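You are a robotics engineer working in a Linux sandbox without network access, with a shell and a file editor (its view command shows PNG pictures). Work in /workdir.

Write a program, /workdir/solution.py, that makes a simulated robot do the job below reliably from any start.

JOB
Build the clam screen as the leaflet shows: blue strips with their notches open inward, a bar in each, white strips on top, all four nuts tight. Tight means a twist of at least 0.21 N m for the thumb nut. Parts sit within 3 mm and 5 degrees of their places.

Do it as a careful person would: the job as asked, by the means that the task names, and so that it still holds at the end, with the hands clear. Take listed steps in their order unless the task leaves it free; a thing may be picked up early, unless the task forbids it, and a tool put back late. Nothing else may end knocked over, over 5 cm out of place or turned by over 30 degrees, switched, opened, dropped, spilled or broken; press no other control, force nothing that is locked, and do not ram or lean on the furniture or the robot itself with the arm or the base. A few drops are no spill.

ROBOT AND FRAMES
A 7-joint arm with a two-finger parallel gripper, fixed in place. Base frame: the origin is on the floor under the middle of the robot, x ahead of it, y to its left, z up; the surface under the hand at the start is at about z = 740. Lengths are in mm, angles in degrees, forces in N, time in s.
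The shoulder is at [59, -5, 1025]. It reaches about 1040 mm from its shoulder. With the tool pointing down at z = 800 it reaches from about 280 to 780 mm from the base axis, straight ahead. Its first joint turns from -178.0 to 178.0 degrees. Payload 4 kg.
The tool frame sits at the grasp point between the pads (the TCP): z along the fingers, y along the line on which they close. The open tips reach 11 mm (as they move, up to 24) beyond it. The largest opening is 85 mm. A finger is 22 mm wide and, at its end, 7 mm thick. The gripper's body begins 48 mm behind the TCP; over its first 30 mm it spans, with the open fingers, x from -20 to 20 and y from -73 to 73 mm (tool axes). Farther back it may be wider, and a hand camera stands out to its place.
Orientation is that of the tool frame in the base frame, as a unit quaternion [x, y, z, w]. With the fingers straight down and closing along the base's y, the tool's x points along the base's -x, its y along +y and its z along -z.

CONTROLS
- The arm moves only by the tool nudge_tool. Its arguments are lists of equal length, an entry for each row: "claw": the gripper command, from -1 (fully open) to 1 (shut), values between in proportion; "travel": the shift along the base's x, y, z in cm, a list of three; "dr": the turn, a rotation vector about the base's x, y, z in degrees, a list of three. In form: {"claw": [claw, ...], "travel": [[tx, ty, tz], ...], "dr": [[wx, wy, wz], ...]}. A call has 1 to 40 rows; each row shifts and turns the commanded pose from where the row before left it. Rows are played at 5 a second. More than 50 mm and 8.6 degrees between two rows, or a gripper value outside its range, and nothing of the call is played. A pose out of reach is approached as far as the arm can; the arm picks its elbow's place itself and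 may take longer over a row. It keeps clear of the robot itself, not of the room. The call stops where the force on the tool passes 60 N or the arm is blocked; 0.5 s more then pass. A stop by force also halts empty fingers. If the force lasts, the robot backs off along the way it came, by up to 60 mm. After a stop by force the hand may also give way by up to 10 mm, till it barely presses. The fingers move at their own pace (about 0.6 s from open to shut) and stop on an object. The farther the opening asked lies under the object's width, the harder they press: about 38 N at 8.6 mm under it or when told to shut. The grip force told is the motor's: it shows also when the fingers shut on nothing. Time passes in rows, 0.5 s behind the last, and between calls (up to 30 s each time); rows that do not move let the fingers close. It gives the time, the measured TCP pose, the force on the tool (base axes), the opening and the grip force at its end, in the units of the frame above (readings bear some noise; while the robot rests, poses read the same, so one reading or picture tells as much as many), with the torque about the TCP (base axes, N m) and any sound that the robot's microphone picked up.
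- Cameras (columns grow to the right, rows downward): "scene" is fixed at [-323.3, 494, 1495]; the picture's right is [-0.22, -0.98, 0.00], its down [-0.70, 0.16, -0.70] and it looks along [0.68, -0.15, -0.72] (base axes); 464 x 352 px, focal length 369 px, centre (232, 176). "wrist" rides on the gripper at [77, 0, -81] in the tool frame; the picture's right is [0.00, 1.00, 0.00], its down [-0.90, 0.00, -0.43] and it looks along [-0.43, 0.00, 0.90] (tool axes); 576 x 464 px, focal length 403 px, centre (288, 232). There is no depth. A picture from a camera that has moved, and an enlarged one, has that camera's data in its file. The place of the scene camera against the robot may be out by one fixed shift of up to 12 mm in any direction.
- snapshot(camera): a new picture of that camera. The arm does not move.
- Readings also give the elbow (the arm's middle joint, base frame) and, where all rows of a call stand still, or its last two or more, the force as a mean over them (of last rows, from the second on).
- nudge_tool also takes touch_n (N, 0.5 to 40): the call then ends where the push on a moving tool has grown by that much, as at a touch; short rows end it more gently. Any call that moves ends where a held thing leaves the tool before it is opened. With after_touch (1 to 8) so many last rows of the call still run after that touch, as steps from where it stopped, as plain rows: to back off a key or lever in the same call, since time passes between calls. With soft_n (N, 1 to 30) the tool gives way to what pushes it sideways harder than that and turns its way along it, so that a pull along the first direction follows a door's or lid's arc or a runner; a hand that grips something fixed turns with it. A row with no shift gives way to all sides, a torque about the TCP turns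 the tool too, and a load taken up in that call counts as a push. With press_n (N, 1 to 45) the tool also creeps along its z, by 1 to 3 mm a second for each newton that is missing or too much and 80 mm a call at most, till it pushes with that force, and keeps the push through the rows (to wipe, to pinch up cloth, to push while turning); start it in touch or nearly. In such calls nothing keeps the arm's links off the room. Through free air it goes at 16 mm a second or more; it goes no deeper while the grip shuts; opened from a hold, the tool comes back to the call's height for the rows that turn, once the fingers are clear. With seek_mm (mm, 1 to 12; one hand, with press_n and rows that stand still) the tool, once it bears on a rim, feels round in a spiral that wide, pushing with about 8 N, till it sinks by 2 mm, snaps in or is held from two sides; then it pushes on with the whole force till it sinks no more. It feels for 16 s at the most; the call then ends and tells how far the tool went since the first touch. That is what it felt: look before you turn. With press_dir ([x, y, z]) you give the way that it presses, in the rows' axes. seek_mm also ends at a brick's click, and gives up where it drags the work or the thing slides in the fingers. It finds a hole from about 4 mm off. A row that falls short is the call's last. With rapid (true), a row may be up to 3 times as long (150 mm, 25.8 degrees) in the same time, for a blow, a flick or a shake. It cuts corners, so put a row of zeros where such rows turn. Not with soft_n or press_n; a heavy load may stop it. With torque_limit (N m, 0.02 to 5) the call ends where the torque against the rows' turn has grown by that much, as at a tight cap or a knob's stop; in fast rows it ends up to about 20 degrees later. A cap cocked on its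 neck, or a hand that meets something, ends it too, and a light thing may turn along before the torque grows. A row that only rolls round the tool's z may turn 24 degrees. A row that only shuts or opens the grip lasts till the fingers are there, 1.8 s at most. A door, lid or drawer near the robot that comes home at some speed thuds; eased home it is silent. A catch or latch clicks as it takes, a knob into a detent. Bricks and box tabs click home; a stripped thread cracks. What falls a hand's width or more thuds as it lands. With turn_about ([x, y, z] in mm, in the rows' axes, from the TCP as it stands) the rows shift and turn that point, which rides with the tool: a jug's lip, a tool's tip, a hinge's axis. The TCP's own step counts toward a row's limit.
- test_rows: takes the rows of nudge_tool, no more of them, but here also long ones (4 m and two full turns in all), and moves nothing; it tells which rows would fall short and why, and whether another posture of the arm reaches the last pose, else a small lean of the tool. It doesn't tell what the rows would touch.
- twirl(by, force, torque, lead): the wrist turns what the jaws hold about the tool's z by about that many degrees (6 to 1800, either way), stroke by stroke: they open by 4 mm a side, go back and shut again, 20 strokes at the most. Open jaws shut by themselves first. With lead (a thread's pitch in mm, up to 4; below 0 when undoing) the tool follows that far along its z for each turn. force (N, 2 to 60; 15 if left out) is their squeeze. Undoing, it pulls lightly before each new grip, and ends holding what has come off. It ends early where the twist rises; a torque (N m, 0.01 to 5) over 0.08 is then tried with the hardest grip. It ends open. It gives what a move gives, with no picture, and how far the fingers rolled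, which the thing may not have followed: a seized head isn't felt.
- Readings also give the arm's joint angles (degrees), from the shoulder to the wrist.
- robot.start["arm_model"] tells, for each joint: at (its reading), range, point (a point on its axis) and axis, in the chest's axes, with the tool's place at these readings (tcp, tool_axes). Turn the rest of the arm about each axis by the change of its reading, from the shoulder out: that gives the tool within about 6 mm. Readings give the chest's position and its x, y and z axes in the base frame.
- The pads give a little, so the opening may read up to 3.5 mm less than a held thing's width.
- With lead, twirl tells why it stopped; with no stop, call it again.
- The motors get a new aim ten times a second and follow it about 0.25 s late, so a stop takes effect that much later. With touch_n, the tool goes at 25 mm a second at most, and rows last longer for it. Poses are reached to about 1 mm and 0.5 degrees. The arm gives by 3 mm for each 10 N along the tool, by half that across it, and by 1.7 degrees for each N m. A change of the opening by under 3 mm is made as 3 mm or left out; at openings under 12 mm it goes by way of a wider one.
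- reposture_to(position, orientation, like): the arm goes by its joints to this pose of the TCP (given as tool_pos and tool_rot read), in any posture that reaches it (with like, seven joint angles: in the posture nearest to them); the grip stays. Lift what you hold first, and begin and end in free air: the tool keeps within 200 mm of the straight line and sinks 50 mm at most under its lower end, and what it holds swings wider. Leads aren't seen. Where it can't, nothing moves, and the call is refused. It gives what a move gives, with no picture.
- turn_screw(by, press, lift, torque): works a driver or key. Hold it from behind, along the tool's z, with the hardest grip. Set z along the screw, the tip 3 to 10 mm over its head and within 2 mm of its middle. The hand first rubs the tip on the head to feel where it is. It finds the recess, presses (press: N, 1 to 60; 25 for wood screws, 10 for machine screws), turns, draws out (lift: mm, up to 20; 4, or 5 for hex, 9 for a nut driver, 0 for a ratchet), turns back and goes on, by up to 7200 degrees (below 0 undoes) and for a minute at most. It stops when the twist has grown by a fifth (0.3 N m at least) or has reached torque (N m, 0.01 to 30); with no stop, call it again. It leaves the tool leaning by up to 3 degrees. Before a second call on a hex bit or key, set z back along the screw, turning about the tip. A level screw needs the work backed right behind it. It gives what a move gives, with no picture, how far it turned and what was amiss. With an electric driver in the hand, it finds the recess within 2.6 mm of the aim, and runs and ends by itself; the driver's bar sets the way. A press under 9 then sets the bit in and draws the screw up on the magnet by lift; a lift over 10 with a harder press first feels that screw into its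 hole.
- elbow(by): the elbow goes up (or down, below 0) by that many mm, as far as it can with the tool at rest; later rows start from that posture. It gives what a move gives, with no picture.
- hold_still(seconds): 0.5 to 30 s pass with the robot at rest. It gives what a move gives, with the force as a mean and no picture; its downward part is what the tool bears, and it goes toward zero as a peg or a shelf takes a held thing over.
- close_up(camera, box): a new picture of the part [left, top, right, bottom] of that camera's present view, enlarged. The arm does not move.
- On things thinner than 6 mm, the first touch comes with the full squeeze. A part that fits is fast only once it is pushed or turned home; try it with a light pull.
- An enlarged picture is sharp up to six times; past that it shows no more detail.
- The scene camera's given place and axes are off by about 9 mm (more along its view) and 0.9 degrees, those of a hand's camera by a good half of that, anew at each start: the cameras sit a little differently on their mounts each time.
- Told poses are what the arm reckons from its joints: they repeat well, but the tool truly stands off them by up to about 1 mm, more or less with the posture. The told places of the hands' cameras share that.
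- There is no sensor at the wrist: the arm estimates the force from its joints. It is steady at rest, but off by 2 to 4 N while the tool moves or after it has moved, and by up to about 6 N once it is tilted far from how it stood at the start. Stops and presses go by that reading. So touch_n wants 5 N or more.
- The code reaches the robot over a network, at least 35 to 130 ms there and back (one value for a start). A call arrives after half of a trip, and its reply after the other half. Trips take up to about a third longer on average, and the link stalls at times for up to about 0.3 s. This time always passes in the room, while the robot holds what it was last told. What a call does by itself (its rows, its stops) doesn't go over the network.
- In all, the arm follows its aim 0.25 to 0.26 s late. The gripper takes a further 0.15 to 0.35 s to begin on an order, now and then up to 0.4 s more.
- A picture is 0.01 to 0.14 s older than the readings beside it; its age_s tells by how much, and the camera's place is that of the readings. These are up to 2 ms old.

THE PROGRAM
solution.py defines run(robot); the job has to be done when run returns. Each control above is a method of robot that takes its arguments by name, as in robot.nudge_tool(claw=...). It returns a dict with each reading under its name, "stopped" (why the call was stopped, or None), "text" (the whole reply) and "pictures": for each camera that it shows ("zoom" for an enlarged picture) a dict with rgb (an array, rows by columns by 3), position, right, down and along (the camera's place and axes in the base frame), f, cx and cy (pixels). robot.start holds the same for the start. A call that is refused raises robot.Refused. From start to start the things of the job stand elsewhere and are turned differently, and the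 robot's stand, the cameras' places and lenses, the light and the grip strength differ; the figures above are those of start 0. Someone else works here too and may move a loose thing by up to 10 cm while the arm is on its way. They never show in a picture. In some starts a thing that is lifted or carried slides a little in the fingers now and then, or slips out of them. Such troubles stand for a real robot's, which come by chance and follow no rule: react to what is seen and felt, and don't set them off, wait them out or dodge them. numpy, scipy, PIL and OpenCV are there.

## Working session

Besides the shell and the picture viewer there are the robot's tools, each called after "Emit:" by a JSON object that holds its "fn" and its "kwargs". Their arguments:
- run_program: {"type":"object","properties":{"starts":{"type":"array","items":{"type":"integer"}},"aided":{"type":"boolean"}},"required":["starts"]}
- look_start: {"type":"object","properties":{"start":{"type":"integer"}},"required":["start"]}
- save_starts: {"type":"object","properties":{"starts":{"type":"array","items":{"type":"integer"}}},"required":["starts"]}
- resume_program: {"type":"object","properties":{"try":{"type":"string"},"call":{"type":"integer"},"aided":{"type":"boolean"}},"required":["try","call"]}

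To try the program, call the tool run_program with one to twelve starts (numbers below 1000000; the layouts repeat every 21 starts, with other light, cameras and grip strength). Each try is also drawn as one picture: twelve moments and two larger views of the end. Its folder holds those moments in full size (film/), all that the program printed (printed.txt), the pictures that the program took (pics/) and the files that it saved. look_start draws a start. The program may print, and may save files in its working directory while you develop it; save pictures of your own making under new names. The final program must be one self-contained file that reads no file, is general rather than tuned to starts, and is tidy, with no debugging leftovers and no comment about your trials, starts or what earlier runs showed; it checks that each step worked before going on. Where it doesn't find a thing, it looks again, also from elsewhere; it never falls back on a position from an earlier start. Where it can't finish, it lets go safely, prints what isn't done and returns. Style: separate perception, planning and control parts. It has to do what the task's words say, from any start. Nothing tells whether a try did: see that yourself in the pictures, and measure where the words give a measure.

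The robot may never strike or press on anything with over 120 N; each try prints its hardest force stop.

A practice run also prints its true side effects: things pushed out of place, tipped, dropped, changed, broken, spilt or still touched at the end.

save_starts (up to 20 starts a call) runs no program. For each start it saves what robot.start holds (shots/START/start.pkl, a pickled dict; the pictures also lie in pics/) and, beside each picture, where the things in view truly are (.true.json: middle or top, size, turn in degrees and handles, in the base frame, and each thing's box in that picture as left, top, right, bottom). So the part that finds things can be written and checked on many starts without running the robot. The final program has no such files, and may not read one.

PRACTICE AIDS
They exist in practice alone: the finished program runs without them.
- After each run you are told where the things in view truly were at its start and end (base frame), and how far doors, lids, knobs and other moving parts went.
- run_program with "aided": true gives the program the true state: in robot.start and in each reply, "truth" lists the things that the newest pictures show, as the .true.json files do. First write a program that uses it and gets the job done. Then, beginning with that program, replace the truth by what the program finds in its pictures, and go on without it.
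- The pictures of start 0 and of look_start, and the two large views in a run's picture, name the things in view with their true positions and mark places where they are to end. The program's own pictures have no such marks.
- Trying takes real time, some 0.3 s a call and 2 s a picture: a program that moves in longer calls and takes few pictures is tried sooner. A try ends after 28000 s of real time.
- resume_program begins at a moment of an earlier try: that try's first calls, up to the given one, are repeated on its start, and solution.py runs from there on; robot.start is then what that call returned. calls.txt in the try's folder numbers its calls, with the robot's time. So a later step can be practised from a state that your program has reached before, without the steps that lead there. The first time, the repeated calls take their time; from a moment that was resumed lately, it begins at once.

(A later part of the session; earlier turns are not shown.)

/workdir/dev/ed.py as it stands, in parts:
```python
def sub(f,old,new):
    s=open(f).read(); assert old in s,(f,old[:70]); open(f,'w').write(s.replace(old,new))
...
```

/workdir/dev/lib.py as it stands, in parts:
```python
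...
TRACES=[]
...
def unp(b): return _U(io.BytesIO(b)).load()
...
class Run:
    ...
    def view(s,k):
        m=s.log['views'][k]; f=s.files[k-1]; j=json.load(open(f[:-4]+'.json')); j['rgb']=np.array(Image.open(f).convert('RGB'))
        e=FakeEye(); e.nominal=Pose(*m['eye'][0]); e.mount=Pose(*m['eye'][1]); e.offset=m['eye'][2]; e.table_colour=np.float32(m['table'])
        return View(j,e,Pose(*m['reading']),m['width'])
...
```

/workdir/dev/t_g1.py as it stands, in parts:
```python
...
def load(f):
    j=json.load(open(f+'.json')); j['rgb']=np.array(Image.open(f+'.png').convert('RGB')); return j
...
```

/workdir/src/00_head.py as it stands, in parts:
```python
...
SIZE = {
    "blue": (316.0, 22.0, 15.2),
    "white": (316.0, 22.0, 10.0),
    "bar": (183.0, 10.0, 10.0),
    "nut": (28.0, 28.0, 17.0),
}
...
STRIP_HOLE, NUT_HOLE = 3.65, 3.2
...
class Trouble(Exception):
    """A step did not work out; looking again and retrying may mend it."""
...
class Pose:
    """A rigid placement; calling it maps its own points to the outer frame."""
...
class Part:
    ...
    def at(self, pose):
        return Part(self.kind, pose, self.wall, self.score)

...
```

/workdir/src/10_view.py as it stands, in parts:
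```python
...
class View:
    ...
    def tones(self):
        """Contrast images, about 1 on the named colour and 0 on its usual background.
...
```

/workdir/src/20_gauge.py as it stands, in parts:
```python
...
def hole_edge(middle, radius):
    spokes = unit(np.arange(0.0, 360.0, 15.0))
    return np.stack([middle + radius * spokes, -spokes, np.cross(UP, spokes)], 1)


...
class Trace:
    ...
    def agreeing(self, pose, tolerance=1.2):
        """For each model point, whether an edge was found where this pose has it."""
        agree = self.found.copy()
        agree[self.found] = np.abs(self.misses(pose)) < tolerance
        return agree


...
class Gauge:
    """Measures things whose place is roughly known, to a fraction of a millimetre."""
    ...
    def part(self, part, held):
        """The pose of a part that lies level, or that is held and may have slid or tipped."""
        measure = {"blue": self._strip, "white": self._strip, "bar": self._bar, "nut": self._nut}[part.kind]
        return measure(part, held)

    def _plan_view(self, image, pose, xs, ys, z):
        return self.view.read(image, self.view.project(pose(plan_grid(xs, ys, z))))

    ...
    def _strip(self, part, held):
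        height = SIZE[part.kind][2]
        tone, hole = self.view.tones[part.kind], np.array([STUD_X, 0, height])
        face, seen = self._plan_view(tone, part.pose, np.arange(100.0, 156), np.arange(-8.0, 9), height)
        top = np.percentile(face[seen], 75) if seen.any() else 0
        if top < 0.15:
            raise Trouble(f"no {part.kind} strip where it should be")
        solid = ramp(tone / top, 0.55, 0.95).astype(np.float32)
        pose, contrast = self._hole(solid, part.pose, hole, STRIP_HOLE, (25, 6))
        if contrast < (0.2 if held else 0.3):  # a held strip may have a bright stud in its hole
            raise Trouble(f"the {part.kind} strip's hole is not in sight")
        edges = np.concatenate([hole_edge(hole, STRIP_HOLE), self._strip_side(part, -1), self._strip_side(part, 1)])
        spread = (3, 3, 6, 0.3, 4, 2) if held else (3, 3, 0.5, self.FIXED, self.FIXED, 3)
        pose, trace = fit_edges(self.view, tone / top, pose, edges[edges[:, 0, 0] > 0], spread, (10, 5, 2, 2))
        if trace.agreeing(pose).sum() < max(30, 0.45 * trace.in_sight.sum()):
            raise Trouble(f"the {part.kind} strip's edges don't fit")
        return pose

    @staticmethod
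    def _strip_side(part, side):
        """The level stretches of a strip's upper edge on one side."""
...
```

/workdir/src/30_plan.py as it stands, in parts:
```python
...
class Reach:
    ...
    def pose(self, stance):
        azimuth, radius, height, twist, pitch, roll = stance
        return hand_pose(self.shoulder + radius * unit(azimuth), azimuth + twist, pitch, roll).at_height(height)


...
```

View /tmp/a.png

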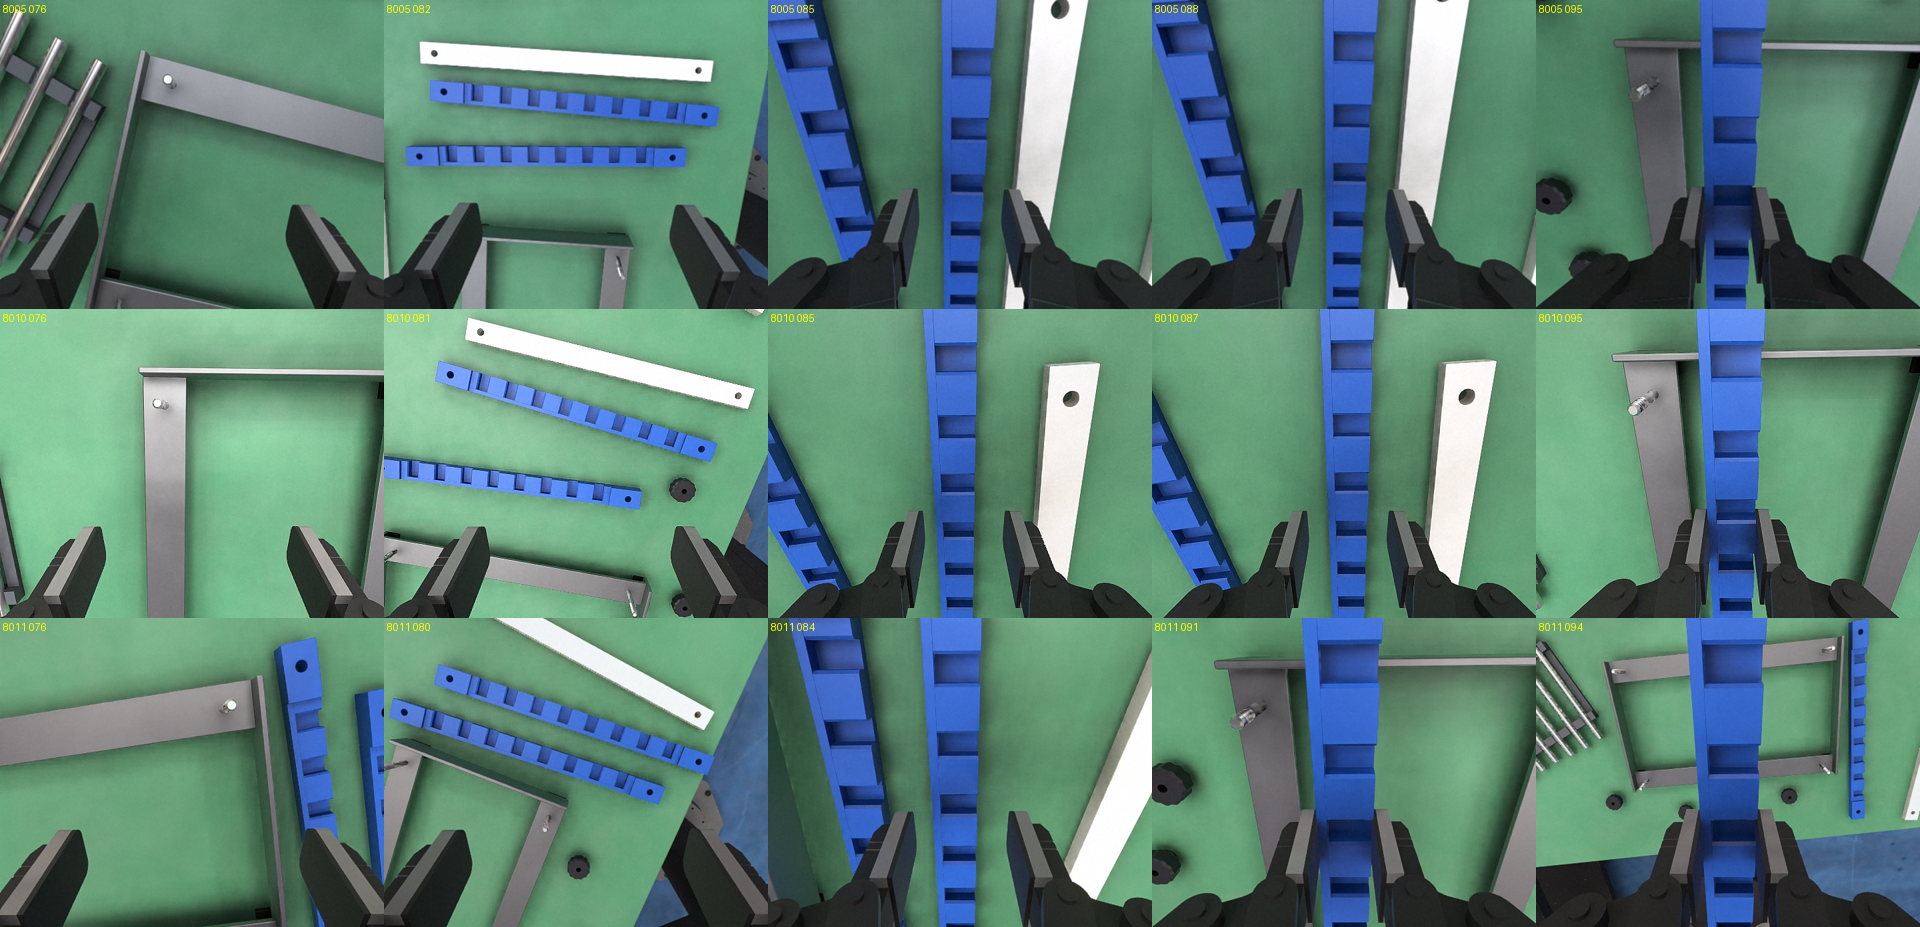

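View /tmp/b.png

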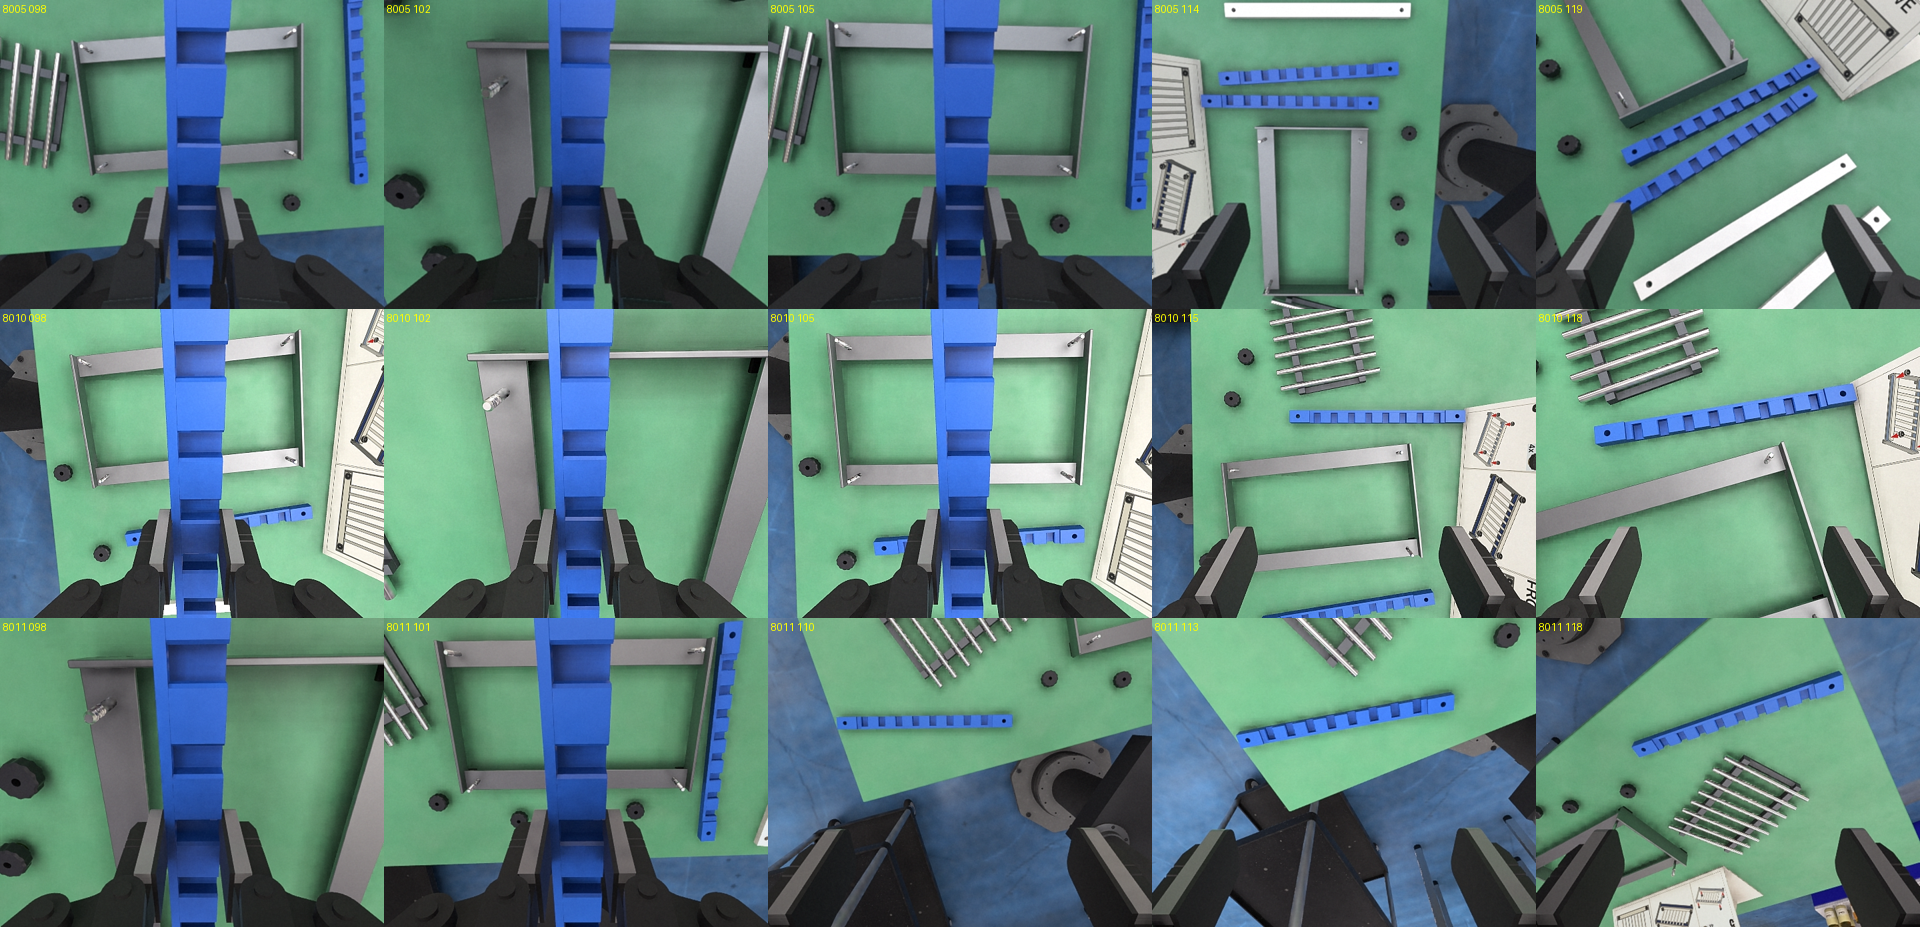

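```bash
cd /workdir && cat dev/tail.py dev/lib.py dev/t_barfail.py dev/ed.py; ls dev; ls runs | tail -50 | tr '\n' ' '; ls runs/054_start7012 | head
```

```text
# ---- dev logging
import warnings; warnings.simplefilter("ignore")
import pickle as _pk, time as _tm, traceback as _tb
np.set_printoptions(suppress=True, linewidth=200, precision=2)
_LOG = open("log.txt", "w", buffering=1); _S = dict(t=0.0, calls=0, pic=0, depth=0, b=None); _REC = []
def _say(*a): print(f"{_S['t']:7.1f} c{_S['calls']:<4}" + " " * _S["depth"], *a, file=_LOG)
def _fmt(x):
    if isinstance(x, Pose): return str(np.r_[x.p, Rotation.from_matrix(x.R).as_euler("ZYX", degrees=True)])
    if isinstance(x, Part): return f"{x.kind}{_fmt(x.pose)}w{x.wall}"
    if isinstance(x, View): return f"pic{x.index}"
    if isinstance(x, (list, tuple)): return "[" + ",".join(map(_fmt, x[:4])) + "]"
    if isinstance(x, Grasp): return f"pick{x.pick.p}{np.array(hand_angles(x.pick))} o{x.opening}"
    if isinstance(x, float): return f"{x:.2f}"
    if isinstance(x, np.ndarray) and x.size > 6: return "pts"
    return str(x)[:100]
class _Robot:
    def __init__(s, r): s._r = r; s.start = r.start; s.Refused = r.Refused
    def __getattr__(s, name):
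        def call(**k):
            _S["calls"] += 1
            try: o = getattr(s._r, name)(**k)
            except s._r.Refused as e: _S["calls"] -= 1; _say("REFUSED", name, e); raise
            _S["t"] = o.get("time", _S["t"])
            if o.get("truth"): _S["truth"] = _S["last"] = o["truth"]
            extra = {x: o[x] for x in o if x not in ("stopped", "text", "time", "tool_pos", "tool_rot", "wrist_force", "wrist_torque", "width", "grasp_force", "joint angles", "elbow", "chest position", "chest axes", "pictures", "truth", "mean force") and not x.startswith("joints allow")}
            if name == "test_rows":
                if "fall short" in o["text"]: _say("? test", o["text"][:200])
            elif name != "snapshot":
                opts = {x: k[x] for x in k if x not in ("claw", "travel", "dr")}
                odd = [l for l in o["text"].split("\n") if ":" not in l[:60]]
                _say(".", name[:5], len(k.get("claw", "")), opts or "", o["tool_pos"], "F", o["wrist_force"], "w", o["width"], "q", [round(q) for q in o["joint angles"]], (o["stopped"] or "")[:110], extra or "", [l[:200] for l in odd if l != o["stopped"]] or "")
            return o
        return call
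def _wrap(cls, name, quiet=False):
    f = getattr(cls, name)
    def g(self, *a, **k):
        if not quiet: _say(">", name, *map(_fmt, a), self.attempt if name == "fit" else "")
        if cls is Builder and name in ("fit", "seat_strip", "seat_bar", "seat_nut", "tighten", "withdraw", "retrieve"): _checkpoint(name)
        if cls is Gauge: _REC.append((name, self.view.index, _pk.dumps((a, k))))
        if name in ("check_strip", "check_bar", "tighten"): _say("  u", round(_S.get("u", 0), 1))
        if name == "let_go" and self.held: _S["u"] = (self.arm.pose @ self.held.pose).p[2] - TABLE
        _S["depth"] += 1
        try: r = f(self, *a, **k)
        except Trouble as e:
            _S["depth"] -= 1
            if not getattr(e, "told", 0): _say("!! TROUBLE", name, f"pic{_S['pic']}", e); e.told = 1
            raise
        _S["depth"] -= 1
        if quiet: _say("=", name, f"pic{_S['pic']}", _fmt(r))
        if name == "part" and k.get("held"): g_ = r.inverse @ self.view.tool; _say("  grip", g_.p, np.array(hand_angles(g_)))
        if cls is Eye and name == "calibrate": _say("  mount", _fmt(self.nominal.inverse @ self.mount))
        if name in ("get_bearings",): _say("  leaflet", _fmt(self.scene.leaflet), [(p.kind, round(p.score, 2)) for p in self.scene.loose]); _say("  nuts", [p.pose.p for p in self.scene.of_kind("nut")])
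        return r
    setattr(cls, name, g)
_VIEWS = {}; _CHECK = []
def _checkpoint(name):
    b = _S["b"]
    _CHECK.append((name, _S["calls"], _pk.dumps(dict(b={k: v for k, v in b.__dict__.items() if k not in ("arm", "eye", "scene", "reach", "planner", "get_bearings")}, scene=b.scene.__dict__, eye={k: v for k, v in b.eye.__dict__.items() if k not in ("robot", "arm")}, claw=b.arm.opening, aim=b.arm.aim, reach=b.reach.__dict__))))
_look = Eye.look
def _look2(self):
    v = _look(self); _S["pic"] += 1; v.index = _S["pic"]
    _VIEWS[v.index] = dict(call=_S["calls"], width=self.arm.width, reading=(v.reading.p, v.reading.R), eye=[(self.nominal.p, self.nominal.R), (self.mount.p, self.mount.R), self.offset], table=self.table_colour, truth=_S.pop("truth", None))
    return v
Eye.look = _look2
for _n, _f in list(vars(Builder).items()):
    if callable(_f) and _n not in ("__init__", "retry", "travel", "look_from", "look_at", "tool_for", "build", "lower_held", "bring_frame_in_reach", "frame_in_reach", "missing", "inspect"): _wrap(Builder, _n, _n in ("gauge_held", "underside", "touch_top", "work_down", "work_home"))
for _n, _f in list(vars(Gauge).items()):
    if callable(_f) and _n[0] != "_": _wrap(Gauge, _n, True)
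_tri = fit_in_space
def fit_in_space(first, charts):
    r = _tri(first, charts); _REC.append(("tri", charts[0].view.index, _pk.dumps((([(charts[0].view.index, first)], r), {}))))
    _say("= triangulate", charts[0].view.index, round(first.score, 2), [round(float(likeness(c.patch_fits(r.kind, r.pose))), 2) for c in charts], _fmt(r), r.axis[:, 2] - TABLE, "truth", sorted([(round(span(t["centre"], r.pose.p)), t["centre"], t["yaw"]) for t in _S.get("last") or []])[:1]); return r
_nl = nut_lie
def nut_lie(s):
    r = _nl(s); _REC.append(("lie2", s[0][0].index, _pk.dumps((([(v.index, p) for v, p in s], r), {}))))
    _say("= nut_lie", [v.index for v, _ in s], meeting_point(s), r.pose((0, 0, 8.5)), "tilt", round(r.pose.tilt), round(bearing(r.pose.R[:, 2]))); return r
_wrap(Planner, "righting_grasp", True); _wrap(Planner, "tipping_pose", True); _wrap(Planner, "free_spot", True); _wrap(Scene, "stranger_in", True); _wrap(Scene, "lying_flat", True); _wrap(Scene, "locate", True); _wrap(Eye, "calibrate", True); _wrap(Planner, "grasp", True); _wrap(Planner, "frame_move", True)
_init = Builder.__init__
def _init2(self, robot):
    if _RESUME: robot.start = dict(robot.start, **_RESUME["start"])
    _init(self, robot); _S["b"] = self
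    if _RESUME:
        import base64, io
        class U(_pk.Unpickler):
            def find_class(s, m, n): return globals()[n] if n in ("Pose", "Part", "Grasp") else super().find_class(m, n)
        st = U(io.BytesIO(base64.b64decode(_RESUME["state"]))).load()
        self.__dict__.update(st["b"]); self.scene.__dict__.update(st["scene"]); self.eye.__dict__.update(st["eye"]); self.arm.opening = st["claw"]; self.arm.holding = bool(self.held); self.arm.aim = st["aim"]; self.reach.__dict__.update(st["reach"])
        self.get_bearings = lambda: None; _S["calls"] = _RESUME["call"]
Builder.__init__ = _init2
_run = run
def run(robot):
    import sys, types
    m = sys.modules.setdefault(Pose.__module__, types.ModuleType(Pose.__module__))
    for c in (Pose, Part, Grasp): setattr(m, c.__name__, c)
    try: _run(_Robot(robot))
    except Exception: _say(_tb.format_exc()); raise
    finally:
        _say("cpu", _tm.process_time()); _pk.dump(dict(views=_VIEWS, rec=_REC, check=_CHECK), open("log.pkl", "wb"))
        print("troubles:", sum("!! TROUBLE" in l for l in open("log.txt")))
_RESUME = None
import glob,pickle,sys,time,numpy as np
np.set_printoptions(suppress=True,linewidth=200,precision=2)
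exec(''.join(open(f).read() for f in sorted(glob.glob('/workdir/src/*.py'))))
from PIL import Image,ImageDraw
class FakeEye:
    def __init__(s):
        s.nominal=Pose((77,0,-80.9),euler('xyz',-25.5,0,90)); s.mount=s.nominal; s.offset=np.zeros(3); s.slack=10; s.table_colour=np.array([95,150,100.])
KIND={'screen frame':'frame','steel bar':'bar','notched strip':'blue','clamp strip':'white','thumb nut':'nut'}
def truths(L):
    T=[]
    for l in L:
        for t in (l.get('truth') or l['o'].get('truth') or []):
            k=KIND.get(t['name']); c=np.array(t['centre'])
            if k and not any(k==a and span(c,b)<5 for a,b,_ in T): T.append((k,c,t['yaw']+(90 if k=='bar' else 0)))
    return T
def outline(view,kind,pose,im,col):
    if kind=='leaflet': P=[(0,-212,0),(0,212,0),(157,212,267),(157,-212,267)]
    else:
        a,b,h=(332,200,20) if kind=='frame' else SIZE[kind]; P=[(-a/2,-b/2,h),(a/2,-b/2,h),(a/2,b/2,h),(-a/2,b/2,h)]
    cv2.polylines(im,[(view.project(pose(P))*16).astype(np.int32)],True,col,1,cv2.LINE_AA,4)

TRACES=[]
_Trace=Trace
class Trace(_Trace):
    def __init__(s,view,tone,pose,edges,reach,least=0.1):
        super().__init__(view,tone,pose,edges,reach,least); s.pose,s.edges=pose,edges; TRACES[:]=[s]
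def overlay(v,z=1):
    im=cv2.resize(v.rgb.astype(np.uint8),None,fx=z,fy=z,interpolation=cv2.INTER_CUBIC)
    cs,_=cv2.findContours(cv2.resize(v.clear,None,fx=z,fy=z,interpolation=cv2.INTER_NEAREST),cv2.RETR_LIST,cv2.CHAIN_APPROX_SIMPLE); cv2.drawContours(im,cs,-1,(255,0,255),1)
    for tr in TRACES:
        for p in tr.view.project(tr.pose(tr.edges[:,0])): cv2.circle(im,tuple(((p+.5)*z-.5).clip(-1e4,1e4).round().astype(int).tolist()),1,(255,0,0),-1)
        for p in tr.pixels: cv2.circle(im,tuple(((p+.5)*z-.5).round().astype(int).tolist()),1,(255,255,0),-1)
    TRACES.clear()
    return im
def sheet(ims,cols,f='/tmp/a.png'):
    ims=list(ims)+[np.zeros_like(ims[0])]*(-len(ims)%cols)
    Image.fromarray(np.vstack([np.hstack(ims[i:i+cols]) for i in range(0,len(ims),cols)])).save(f)

import json,io
class _U(pickle.Unpickler):
    def find_class(s,m,n): return globals()[n] if n in ('Pose','Part','Grasp') else super().find_class(m,n)
def unp(b): return _U(io.BytesIO(b)).load()
def show(p): return np.r_[p.p,Rotation.from_matrix(p.R).as_euler('ZYX',degrees=True)]
class Run:
    def __init__(s,d):
        s.d=glob.glob(f'/workdir/runs/{d}*')[0]; s.log=pickle.load(open(s.d+'/log.pkl','rb')); s.files=[f for f in sorted(glob.glob(s.d+'/pics/*wrist.png'),key=lambda f:int(f.split('/')[-1].split('_')[0])) if not f.split('/')[-1].startswith('000')]
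        s.files=s.files[len(s.files)-len(s.log['views']):]
    def view(s,k):
        m=s.log['views'][k]; f=s.files[k-1]; j=json.load(open(f[:-4]+'.json')); j['rgb']=np.array(Image.open(f).convert('RGB'))
        e=FakeEye(); e.nominal=Pose(*m['eye'][0]); e.mount=Pose(*m['eye'][1]); e.offset=m['eye'][2]; e.table_colour=np.float32(m['table'])
        return View(j,e,Pose(*m['reading']),m['width'])
    def calls(s,k=None): return [(n,i,unp(b)) for n,i,b in s.log['rec'] if k is None or i==k]
    def state(s,k):
        c=s.log['views'][k]['call']; return unp([b for n,cc,b in s.log['check'] if cc<=c][-1])
def plot(sc,frames=(),marks=()):
    im=np.full((800,800,3),255,np.uint8); P=lambda p:np.c_[(p[:,0]+200)*.55,800-(p[:,1]+300)*.55].astype(np.int32)
    for p in P(SURROUNDINGS[sc.bare]): cv2.circle(im,tuple(p.tolist()),1,(0,190,0),-1)
    for p in sc.loose: cv2.polylines(im,[cv2.convexHull(P(p.outline()))],True,(0,0,0))
    for f in (sc.frame,*frames): cv2.polylines(im,[cv2.convexHull(P(f(lattice((-166,166),(-100,100),0))))],True,(0,0,255))
    for r in (340,690,760): cv2.polylines(im,[P(r*unit(np.arange(-50,101.))+(59,-5,0))],False,(255,0,255))
    for m in marks: cv2.circle(im,tuple(P(m[None])[0].tolist()),3,(255,0,0),-1)
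    return im
import glob,re,sys,numpy as np,collections
rows=[]
for d in sorted(sum((glob.glob(f'/workdir/runs/{a}*/log.txt') for a in sys.argv[1:]),[])):
    L=open(d).read().split('\n'); pick=None; grip=None
    for i,l in enumerate(L):
        if '> close_on' in l: pick=re.findall(r'\[([^\]]*)\]',l); pq=[x for x in L[i:i+8] if 'touch_n' in x]
        if '  grip ' in l: grip=re.findall(r'\[([^\]]*)\]',l)
        if '> seat_bar' in l:
            seg=[]
            for m in L[i+1:i+25]:
                if 'let_go' in m or 'TROUBLE' in m: break
                seg.append(m)
            us=[float(m.split()[-1]) for m in seg if 'underside' in m]
            if len(us)<3: continue
            a=[float(x) for x in pick[1].split()]
            rows.append((d.split('/')[-2],round(a[1]),round(a[2]),us[1],us[-1],any('press_n' in m for m in seg),grip[0],l.split()[0]))
by=collections.defaultdict(list)
for r in rows: by[(abs(r[1]),abs(r[2]))].append(r)
for k in sorted(by): u=np.array([r[4] for r in by[k]]); print(k,len(u),'mean',u.mean().round(2),'sd',u.std().round(2),'max',u.max(),'sway',sum(r[5] for r in by[k]),'fail',(u>28).sum())
by=collections.defaultdict(list)
for r in rows: by[(r[1],r[2])].append(r[4])
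print({k:(len(v),round(np.mean(v),1).item()) for k,v in sorted(by.items())})
for r in rows:
    if r[4]>27.6: print(r)
def sub(f,old,new):
    s=open(f).read(); assert old in s,(f,old[:70]); open(f,'w').write(s.replace(old,new))
def cut(f,a,b,new):
    s=open(f).read(); i=s.index(a); j=s.index(b,i) if b else len(s); open(f,'w').write(s[:i]+new+s[j:])
H,V,G,P,A,B=['/workdir/src/'+n+'.py' for n in ('00_head','10_view','20_gauge','30_plan','40_arm','50_build')]
T='/workdir/dev/tail.py'
base.py
catch.py
dump.py
ed.py
ends.py
exp.sh
geo.py
geo2.py
geo3.py
geo4.py
keep
layouts.pkl
lib.py
light.py
lint.py
mk_layouts.py
mont.py
plot_layouts.py
rep.py
res.py
show.sh
sum.sh
t_barfail.py
t_bear.py
t_cal2.py
t_chart.py
t_edge.py
t_edge2.py
t_fall.py
t_false.py
t_find.py
t_frame2.py
t_fuzz.py
t_g1.py
t_gain.py
t_hole.py
t_lie.py
t_mem.py
t_nuts.py
t_plan.py
tail.py
tr.sh
052_start6009 052_start6010 052_start6012 052_start6013 052_start6018 052_start6021 052_start6022 052_start6023 052_start6024 052_start6026 053_start7000 053_start7001 053_start7002 053_start7003 053_start7004 053_start7005 053_start7006 053_start7007 053_start7008 053_start7018 054_start6010 054_start7003 054_start7009 054_start7010 054_start7011 054_start7012 054_start7013 054_start7018 054_start7019 054_start7020 055_start6010 055_start6012 055_start7003 055_start7018 055_start7019 055_start7020 055_start7024 055_start7040 055_start7045 055_start7061 056_start8001 056_start8002 056_start8003 056_start8005 056_start8006 056_start8007 056_start8010 056_start8011 056_start8019 056_start8020 calls.txt
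film
film.png
log.pkl
log.txt
pics
printed.txt
solution.py
```

```bash
cd /workdir && cat src/00_head.py; sed -n 1,170p src/10_view.py
```

```text
"""Builds the clam screen: blue strips, eight bars, white strips, four thumb nuts.

The parts are dimensions, geometry, perception (Chart, Gauge, Eye), planning
(Planner), control (Arm) and the job itself (Builder). Lengths are in mm and
angles in degrees. A part's own x runs along it, its z points up, and its
origin is the middle of its underside.
"""
import contextlib
import copy
import itertools
from dataclasses import dataclass
from functools import cached_property, lru_cache

import cv2
import numpy as np
from scipy.ndimage import map_coordinates
from scipy.optimize import minimize
from scipy.spatial import ConvexHull
from scipy.spatial.transform import Rotation

# ---------------------------------------------------------------- dimensions

TABLE = 740.0

FRAME_HALF = (166.0, 100.0)
RAIL_INNER, RAIL_TOP = 70.0, 20.0
PLATE_INNER, PLATE_TOP = 162.0, 34.0
STUD_X, STUD_Y = 143.0, 85.0
STUD_SHOULDER, STUD_TOP = 41.0, 57.5

SIZE = {
    "blue": (316.0, 22.0, 15.2),
    "white": (316.0, 22.0, 10.0),
    "bar": (183.0, 10.0, 10.0),
    "nut": (28.0, 28.0, 17.0),
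}
COUNT = {"blue": 2, "bar": 8, "white": 2, "nut": 4}
SEAT = {"blue": 20.0, "bar": 25.0, "white": 35.2, "nut": 45.2}
STRIP_HOLE, NUT_HOLE = 3.65, 3.2
TOOTH_TOP, TEETH_END = 13.0, 122.0
NOTCHES = (np.arange(8) - 3.5) * 31.0
RACK_LIFT, RACK_RAIL = 5.0, 56.0
NUT_ENTRY, THREAD = 6.0, 1.0
HUB, WHEEL = (8.3, 0.0, 5.0), (12.8, 5.0, 16.5)  # the nut's two discs: radius, underside, top
LEAFLET_HALF, LEAFLET_DEPTH, LEAFLET_TOP = 215.0, 157.0, 267.0

FULL_OPENING = 85.0
UP = np.array([0.0, 0.0, 1.0])


class Trouble(Exception):
    """A step did not work out; looking again and retrying may mend it."""


class Slip(Trouble):
    """The held part has left the fingers."""


class Shortfall(Trouble):
    """The arm didn't get to the pose that it was sent to."""


class DeadEnd(Exception):
    """There is no point in trying again."""


# ------------------------------------------------------------------ geometry

def wrap(angle, period=360.0):
    return (angle + period / 2) % period - period / 2


def unit(heading):
    a = np.radians(heading)
    return np.stack([np.cos(a), np.sin(a), np.zeros_like(a)], -1)


def bearing(vector):
    return float(np.degrees(np.arctan2(vector[1], vector[0])))


def span(a, b):
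    """Level distance between two points."""
    return float(np.hypot(a[0] - b[0], a[1] - b[1]))


def euler(axes, *angles):
    return Rotation.from_euler(axes, angles if len(angles) > 1 else angles[0],
                               degrees=True).as_matrix()


def lattice(xs, ys, zs):
    """All points with these coordinates, as rows."""
    axes = np.meshgrid(xs, ys, zs, indexing="ij")
    return np.stack(axes, -1).reshape(-1, 3).astype(float)


def plan_grid(xs, ys, z):
    """Points on a level, as an array of one row for each x."""
    return lattice(xs, ys, z).reshape(len(xs), len(ys), 3)


def nut_outline():
    """Points on the edges of the nut's hub and wheel."""
    spokes = unit(np.arange(0.0, 360.0, 15.0))
    return np.vstack([radius * spokes + z * UP for radius, *heights in (HUB, WHEEL) for z in heights])


class Pose:
    """A rigid placement; calling it maps its own points to the outer frame."""

    def __init__(self, p=(0, 0, 0), R=np.eye(3)):
        self.p = np.array(p, float)
        self.R = np.array(R, float)

    @staticmethod
    def level(x=0.0, y=0.0, z=0.0, heading=0.0):
        return Pose((x, y, z), euler("z", heading))

    @staticmethod
    def step(six):
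        """From a shift and a rotation vector."""
        return Pose(six[:3], Rotation.from_rotvec(six[3:], degrees=True).as_matrix())

    def __call__(self, points):
        return np.asarray(points, float) @ self.R.T + self.p

    def __matmul__(self, other):
        return Pose(self(other.p), self.R @ other.R)

    @property
    def inverse(self):
        return Pose(-self.p @ self.R, self.R.T)

    @property
    def heading(self):
        return bearing(self.R[:, 0])

    @property
    def tilt(self):
        return float(np.degrees(np.arccos(np.clip(self.R[2, 2], -1, 1))))

    def moved(self, shift):
        return Pose(self.p + shift, self.R)

    def at_height(self, z):
        return Pose((self.p[0], self.p[1], z), self.R)

    def turn_to(self, other):
        return Rotation.from_matrix(other.R @ self.R.T).as_rotvec(degrees=True)

    def toward(self, other, share):
        turn = Rotation.from_rotvec(share * self.turn_to(other), degrees=True)
        return Pose(self.p + share * (other.p - self.p), turn.as_matrix() @ self.R)


@dataclass
class Box:
    pose: Pose
    low: tuple
    high: tuple

    def distances(self, points):
        """How far each point lies outside it; negative within."""
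        local = self.pose.inverse(points)
        gap = np.maximum(self.low - local, local - self.high)
        return np.linalg.norm(np.maximum(gap, 0), axis=-1) + np.minimum(gap.max(-1), 0)

    def distance(self, points):
        return float(self.distances(points).min())

    def outline(self, margin=0.0, count=9):
        """Points along its four edges in x, with a margin on all sides but the lower."""
        (x0, y0, z0), (x1, y1, z1) = np.subtract(self.low, (margin, margin, 0)), np.add(self.high, margin)
        return self.pose(lattice(np.linspace(x0, x1, count), (y0, y1), (z0, z1)))


def frame_area(frame, margin=0.0):
    x, y = np.add(FRAME_HALF, margin)
    return Box(frame, (-x, -y, -50), (x, y, 50))


def end_plates(frame):
    return [Box(frame @ Pose.level(heading=heading), (PLATE_INNER, -FRAME_HALF[1], 0), (*FRAME_HALF, PLATE_TOP))
            for heading in (0, 180)]


def bare_steel(frame):
    """The parts of the frame that the strips leave in sight."""
    return end_plates(frame) + [
        Box(frame @ Pose.level(heading=heading), (-FRAME_HALF[0], y, 0), (FRAME_HALF[0], y + 3, RAIL_TOP))
        for heading in (0, 180) for y in (RAIL_INNER, FRAME_HALF[1] - 3)]


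@dataclass(eq=False)
class Part:
    """A loose, held or fitted part; wall is the closed side of a blue strip in its own y."""
    kind: str
    pose: Pose
    wall: int = 0
    score: float = 1.0

    def at(self, pose):
        return Part(self.kind, pose, self.wall, self.score)

    def within(self, outer):
        return self.at(outer @ self.pose)

    def turned(self, angle):
        """The same part, described with its x pointing another way."""
        wall = self.wall if angle == 0 else -self.wall
        return Part(self.kind, self.pose @ Pose.level(heading=angle), wall, self.score)

    def on_table(self):
        """The same part, lying level on the table below."""
        return self.at(Pose.level(*self.pose.p[:2], TABLE, self.pose.heading))

    @property
    def overturned(self):
        """Whether it is a blue strip that, looked at closely, doesn't show its notches from above."""
        return self.kind == "blue" and not self.wall

    @property
    def box(self):
        length, width, height = SIZE[self.kind]
        return Box(self.pose, (-length / 2, -width / 2, 0), (length / 2, width / 2, height))

    @property
    def axis(self):
        """The two ends of the line through its middle."""
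        length, _, height = SIZE[self.kind]
        return self.pose(lattice((-length / 2, length / 2), 0, height / 2))

    def outline(self, margin=0.0, count=9):
        return self.box.outline(margin, count)


FINGERS_DOWN = np.diag([1.0, -1.0, -1.0])


def hand_pose(p, heading, pitch=0.0, roll=0.0):
    """The tool pointing down, camera toward heading; pitch swings the fingers that way."""
    return Pose(p, euler("ZXY", heading, roll, -pitch) @ FINGERS_DOWN)


def hand_angles(pose):
    heading, roll, pitch = Rotation.from_matrix(pose.R @ FINGERS_DOWN).as_euler("ZXY", degrees=True)
    return heading, -pitch, roll


# ---------------------------------------------------------------- perception

def fingertip(opening):
    """How far the fingers reach beyond the TCP."""
    return float(np.interp(opening, (0, 30, 55, FULL_OPENING), (23, 22, 18, 10)))


def ramp(value, low, high):
    return np.clip((value - low) / (high - low), 0, 1)


def told_pose(picture):
    axes = np.c_[picture["right"], picture["down"], picture["along"]]
    return Pose(picture["position"], Rotation.from_matrix(axes).as_matrix())


class View:
    """A wrist picture, the hand's pose when it was taken, and what hides the table in it."""

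    def __init__(self, picture, eye, reading, opening):
        self.rgb = picture["rgb"]
        self.focal = picture["f"]
        self.middle = np.array([picture["cx"], picture["cy"]]) - 0.5
        self.eye, self.told, self.reading, self.opening = eye, told_pose(picture), reading, opening
        self.clear = np.zeros(self.rgb.shape[:2], np.uint8)
        self.clear[3:-3, 3:-3] = 1
        self.hide_fingers()

    @property
    def tool(self):
        return self.told.moved(-self.eye.offset) @ self.eye.nominal.inverse

    @property
    def camera(self):
        return self.tool @ self.eye.mount

    def project(self, points, camera=None):
        local = (camera or self.camera).inverse(points)
        return self.middle + self.focal * local[..., :2] / np.maximum(local[..., 2:], 5.0)

    def cast(self, pixels, z):
        """Where the rays of these pixels meet the level z, at most 1.2 m from the camera."""
        flat = (np.asarray(pixels, float) - self.middle) / self.focal
        camera = self.camera
        rays = np.concatenate([flat, np.ones_like(flat[..., :1])], -1) @ camera.R.T
        return camera.p + rays * np.minimum((camera.p[2] - z) / np.maximum(-rays[..., 2:], 1e-3), 1200)

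    def behind(self, points):
        """The spots on the table's level against which these points are seen."""
        camera = self.camera.p
        return camera + (points - camera) * (camera[2] - TABLE) / (camera[2] - points[..., 2:])

    def without(self, things):
        """The same view with these parts or boxes blanked out."""
        view = copy.copy(self)
        view.clear = self.clear.copy()
        for thing in things:
            outline = thing.outline(1.0)
            for k in range(0, len(outline) - 4, 4):
                view._hide(outline[k:k + 8])
        return view

    def shows(self, points):
        return bool(self.read(self.clear, self.project(points))[1].all())

    def _hide(self, points):
        if self.camera.inverse(points)[:, 2].min() > 10:
            hull = cv2.convexHull(self.project(points).round().astype(np.int32))
            cv2.fillConvexPoly(self.clear, hull, 0)

    def hide_fingers(self):
        """Blanks out the fingers, going by what is known so far of the camera's mount."""
        slack, tip, inner = 2.0, fingertip(self.opening), self.opening / 2
        for side in (-1, 1):
            joints = ((11, inner + 8, tip), (11, inner + 22, tip - 22), (20, inner + 45, tip - 62))
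            self._hide(self.tool(np.vstack([
                lattice((-x - slack, x + slack), (side * (inner - slack), side * (y + slack)), z + slack)
                for x, y, z in joints])))

    def read(self, image, pixels):
        """Values of an image at pixels, and whether these show the scene."""
        pixels = np.asarray(pixels, np.float32)
        grid = pixels if pixels.ndim == 3 else pixels.reshape(1, -1, 2)
        values = cv2.remap(image, grid, None, cv2.INTER_LINEAR, borderMode=cv2.BORDER_REPLICATE)
        seen = cv2.remap(self.clear, grid, None, cv2.INTER_NEAREST) > 0
        shape = pixels.shape[:-1]
        return values.reshape(shape + image.shape[2:]), seen.reshape(shape)

    @cached_property
    def table_colour(self):
        pixels = self.rgb[::4, ::4].reshape(-1, 3).astype(np.float32)
        green = pixels[:, 1] > np.maximum(1.15 * pixels[:, 0], pixels[:, 2] + 4) + 4
        if green.mean() > 0.03:
            self.eye.table_colour = np.percentile(pixels[green], 60, axis=0)
        return self.eye.table_colour

    @property
    @lru_cache(maxsize=6)
    def tones(self):
        """Contrast images, about 1 on the named colour and 0 on its usual background.

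        In bright light colours are cut off at 255, which makes them paler; the hues allow for that.
        """
        smooth, table = cv2.GaussianBlur(self.rgb.astype(np.float32), (0, 0), 0.7), self.table_colour
        red, green, blue = cv2.split(smooth)
        light = (red + green + blue + 30) / (table.sum() + 30)
        greenness, blueness = smooth @ GREENNESS, (blue - (red + green) / 2) / (0.8 * table[1])
        palest = max(np.minimum(1.15 * table, 255) @ GREENNESS, 15)
        green_hue = np.maximum(greenness / (table @ GREENNESS) / light, greenness / palest * ramp(green, 240, 252))
        blue_hue = np.maximum(blueness / np.minimum(light, 1.1),
                              (green - red) / 80 * ramp(blue, 235, 250) * ramp(green, 254, 246))
        brass_hue = np.maximum(ramp((red - blue) / (red + green + blue + 30), 0.13, 0.24) * (red > green),
                               ramp(red - blue, 55, 85) * ramp(red, 230, 240))
        return {
            "steel": -greenness / (table @ GREENNESS),
            "blue": blueness,
            "white": (red - table[0]) / min(0.8 * table[1], 255 - table[0]),
            "grey": ramp(green_hue, 0.8, 0.15) * ramp(blue_hue, 0.65, 0.3),
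            "brass": brass_hue,
            "green hue": green_hue,
            "blue hue": blue_hue,
            "light": light,
        }

    @property
    @lru_cache(maxsize=4)
    def classes(self):
        """How far each pixel belongs to each of CLASSES."""
        tones = self.tones
        light, grey = tones["light"], tones["grey"] * (1 - tones["brass"])
        white = min(1.35, 760 / (self.table_colour.sum() + 30))
        return cv2.merge([ramp(tones["green hue"], 0.15, 0.8), ramp(tones["blue hue"], 0.3, 0.55), grey,
                          grey * ramp(light, white - 0.3, white), grey * ramp(light, 0.95, 0.7), tones["brass"]])

    def layer(self, name):
        """How far each pixel belongs to the named class."""
        return cv2.extractChannel(self.classes, CLASSES.index(name))


GREENNESS = np.array([-0.5, 1.0, -0.5], np.float32)
CLASSES = ("green", "blue", "grey", "white", "dark", "brass")
LAYERS = CLASSES + ("off table",)


@dataclass
class Template:
    """How a thing looks from above: patches (colour mix, x0, x1, y0, y1) on a level; the first mix is its own."""
    level: float
    period: float
    cell: float
    patches: list
    enough: float = 0.7  # the least score that counts
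    inset: float = 12.0  # how far inside the table's edge its middle has to be

    @cached_property
    def mixes(self):
        return [patch[0] for patch in self.patches]

    @cached_property
    def samples(self):
        """Points spread over the patches, and the patch that each belongs to."""
        grids = [lattice(np.linspace(x0, x1, int(min((x1 - x0) / 1.5, 16)) + 2),
                         np.linspace(y0, y1, int(min((y1 - y0) / 1.5, 16)) + 2), self.level)
                 for _, x0, x1, y0, y1 in self.patches]
        return np.vstack(grids), np.repeat(np.arange(len(grids)), [len(grid) for grid in grids])


def mirrored(mix, *boxes):
    """Patches and their mirror images in both axes."""
    images = {(*sorted((sx * x0, sx * x1)), *sorted((sy * y0, sy * y1)))
```

```bash
cd /workdir && cat > dev/t_end.py <<'E'
import sys; sys.path.insert(0,'dev')
from lib import *
from multiprocessing import Pool
def measure(v,part,held):
    g=Gauge(v)
    try: pose=g.part(part,held)
    except Trouble as e: return None
    tr=TRACES[0]; ag=tr.agreeing(pose); h=SIZE[part.kind][2]
    tone=v.tones[part.kind]
    face,seen=g._plan_view(tone,pose,np.arange(100.,156),np.arange(-8.,9),h); top=np.percentile(face[seen],75)
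    b,s=g._plan_view(tone/top,pose,np.arange(160.,166),np.arange(-8.,9),h)
    f,fs=g._plan_view(tone/top,pose,np.r_[np.arange(128.,138),np.arange(149.,157)],np.arange(-8.,9),h)
    return (ag[:24].sum(), s.mean(), np.median(b[s]) if s.any() else np.nan, np.percentile(f[fs],10) if fs.any() else np.nan)
def one(d):
    try: r=Run(d)
    except Exception: return []
    out=[]; rng=np.random.default_rng(0)
    for n,i,b in r.log['rec']:
        if n!='part': continue
        a,k=unp(b)
        if a[0].kind not in('blue','white'): continue
        try: v=r.view(i)
        except Exception: continue
        m=measure(v,a[0],k['held']); out.append((d,i,a[0].kind,k['held'],0,m))
        for sh in rng.uniform(28,100,4):
            out.append((d,i,a[0].kind,k['held'],sh,measure(v,a[0].at(a[0].pose@Pose((-sh,0,0))),k['held'])))
    return out
ds=sorted(f.split('/')[-2] for a in sys.argv[1:] for f in glob.glob(f'/workdir/runs/{a}*/log.pkl'))
with Pool(4) as p: R=sum(p.map(one,ds),[])
pickle.dump(R,open('/tmp/end.pkl','wb'))
for kind in('blue','white'):
  for held in(False,True):
    for false in(False,True):
        S=[r for r in R if r[2]==kind and r[3]==held and (r[4]>0)==false]; M=np.array([r[5] for r in S if r[5]],float)
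        print(kind,'held' if held else 'lying','FALSE' if false else 'true',len(S),'pass',len(M))
        if len(M):
            for j,nm in enumerate(('rim','endseen','beyond','face')): print('    ',nm,np.nanpercentile(M[:,j],[0,1,5,50,95,99,100]))
E
nproc; time python3 dev/t_end.py 04 05 2>&1 | tail -50
```

```text
2
numpy/lib/_nanfunctions_impl.py:1406: RuntimeWarning: All-NaN slice encountered
  return _nanquantile_unchecked(
blue lying true 80 pass 76
     rim [18.   20.25 24.   24.   24.   24.   24.  ]
     endseen [0.   0.   0.   0.   0.   0.33 0.33]
     beyond [-0.11 -0.11 -0.1  -0.05 -0.02 -0.02 -0.02]
     face [0.82 0.86 0.93 0.98 0.99 0.99 0.99]
blue lying FALSE 320 pass 294
     rim [ 2.    2.93  3.    4.    5.   16.56 24.  ]
     endseen [0.   0.95 1.   1.   1.   1.   1.  ]
     beyond [-0.11  0.71  0.79  1.07  1.16  1.3   1.35]
     face [0.58 0.61 0.64 0.82 0.89 0.93 0.98]
blue held true 257 pass 257
     rim [ 6.   12.56 14.   24.   24.   24.   24.  ]
     endseen [0. 0. 0. 0. 0. 0. 0.]
     beyond [nan nan nan nan nan nan nan]
     face [0.84 0.9  0.94 0.97 0.99 0.99 0.99]
blue held FALSE 1028 pass 44
     rim [ 3.    3.43  5.    6.   24.   24.   24.  ]
     endseen [0.  0.  0.  0.9 1.  1.  1. ]
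     beyond [0.46 0.46 0.47 0.56 1.26 1.26 1.27]
     face [0.32 0.32 0.33 0.72 0.98 0.99 0.99]
white lying true 79 pass 75
     rim [16.   18.96 23.   24.   24.   24.   24.  ]
     endseen [0.   0.   0.   0.   0.17 0.33 0.33]
     beyond [-0.24 -0.23 -0.22 -0.11 -0.01 -0.01 -0.01]
     face [0.92 0.92 0.95 0.98 1.   1.   1.  ]
white lying FALSE 316 pass 0
white held true 288 pass 288
     rim [ 2.  6. 11. 23. 24. 24. 24.]
     endseen [0. 0. 0. 0. 0. 0. 0.]
     beyond [nan nan nan nan nan nan nan]
     face [0.73 0.81 0.9  0.97 1.   1.   1.  ]
white held FALSE 1152 pass 3
     rim [4.   4.04 4.2  6.   6.9  6.98 7.  ]
     endseen [0. 0. 0. 0. 0. 0. 0.]
     beyond [nan nan nan nan nan nan nan]
     face [0.53 0.53 0.55 0.76 0.83 0.83 0.83]
real	0m24.393s
user	0m46.399s
sys	0m0.695s
```

```bash
cd /workdir && python3 - <<'E'
import pickle
R=pickle.load(open('/tmp/end.pkl','rb'))
for r in R:
    if r[5] and not r[3] and ((r[4]>0 and r[5][0]>5) or (r[4]==0 and r[5][0]<22)): print(r[:4],round(r[4]),int(r[5][0]))
print('true rejected')
for r in R:
    if not r[5] and r[4]==0: print(r[:4])
import sys; sys.path.insert(0,'dev')
from ed import *
sub(G,'''        if trace.agreeing(pose).sum() < max(30, 0.45 * trace.in_sight.sum()):
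            raise Trouble(f"the {part.kind} strip's edges don't fit")
        return pose
''','''        agree = trace.agreeing(pose)
        if not held and agree[:len(rim)].mean() < 0.5:  # a notch is dark as well, but not round
            raise Trouble(f"the {part.kind} strip's hole is not where it should be")
        if agree.sum() < max(30, 0.45 * trace.in_sight.sum()):
            raise Trouble(f"the {part.kind} strip's edges don't fit")
        return pose
''')
sub(G,'''        edges = np.concatenate([hole_edge(hole, STRIP_HOLE), self._strip_side(part, -1), self._strip_side(part, 1)])
''','''        rim = hole_edge(hole, STRIP_HOLE)
        edges = np.concatenate([rim, self._strip_side(part, -1), self._strip_side(part, 1)])
''')
E
python3 dev/t_end.py 0 2>&1 | grep -A1 -E "^(blue|white)"
```

```text
('050_start4206', 32, 'blue', False) 0 21
('051_start136', 19, 'blue', False) 0 18
('051_start136', 19, 'blue', False) 29 16
('051_start136', 32, 'white', False) 0 16
('051_start139', 26, 'blue', False) 76 6
('051_start139', 26, 'blue', False) 75 7
('052_start6012', 36, 'blue', False) 76 11
('052_start6012', 36, 'blue', False) 75 11
('052_start6018', 19, 'blue', False) 31 6
('052_start6018', 19, 'blue', False) 29 6
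('052_start6022', 26, 'blue', False) 76 8
('052_start6022', 26, 'blue', False) 75 8
('052_start6026', 19, 'blue', False) 74 8
('054_start6010', 29, 'blue', False) 30 24
('054_start7010', 30, 'blue', False) 30 24
('054_start7011', 19, 'blue', False) 74 6
('054_start7013', 19, 'blue', False) 74 24
('054_start7019', 71, 'white', False) 0 20
true rejected
('051_start133', 28, 'blue', False)
('052_start6008', 77, 'white', False)
('052_start6018', 71, 'white', False)
('052_start6023', 74, 'white', False)
('054_start6010', 25, 'blue', False)
('054_start7009', 71, 'white', False)
('054_start7010', 21, 'blue', False)
('054_start7013', 19, 'blue', False)
blue lying true 80 pass 76
     rim [18.   20.25 24.   24.   24.   24.   24.  ]
--
blue lying FALSE 320 pass 4
     rim [16.   16.24 17.2  24.   24.   24.   24.  ]
--
blue held true 257 pass 257
     rim [ 6.   12.56 14.   24.   24.   24.   24.  ]
--
blue held FALSE 1028 pass 44
     rim [ 3.    3.43  5.    6.   24.   24.   24.  ]
--
white lying true 79 pass 75
     rim [16.   18.96 23.   24.   24.   24.   24.  ]
--
white lying FALSE 316 pass 0
white held true 288 pass 288
     rim [ 2.  6. 11. 23. 24. 24. 24.]
--
white held FALSE 1152 pass 3
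     rim [4.   4.04 4.2  6.   6.9  6.98 7.  ]
```

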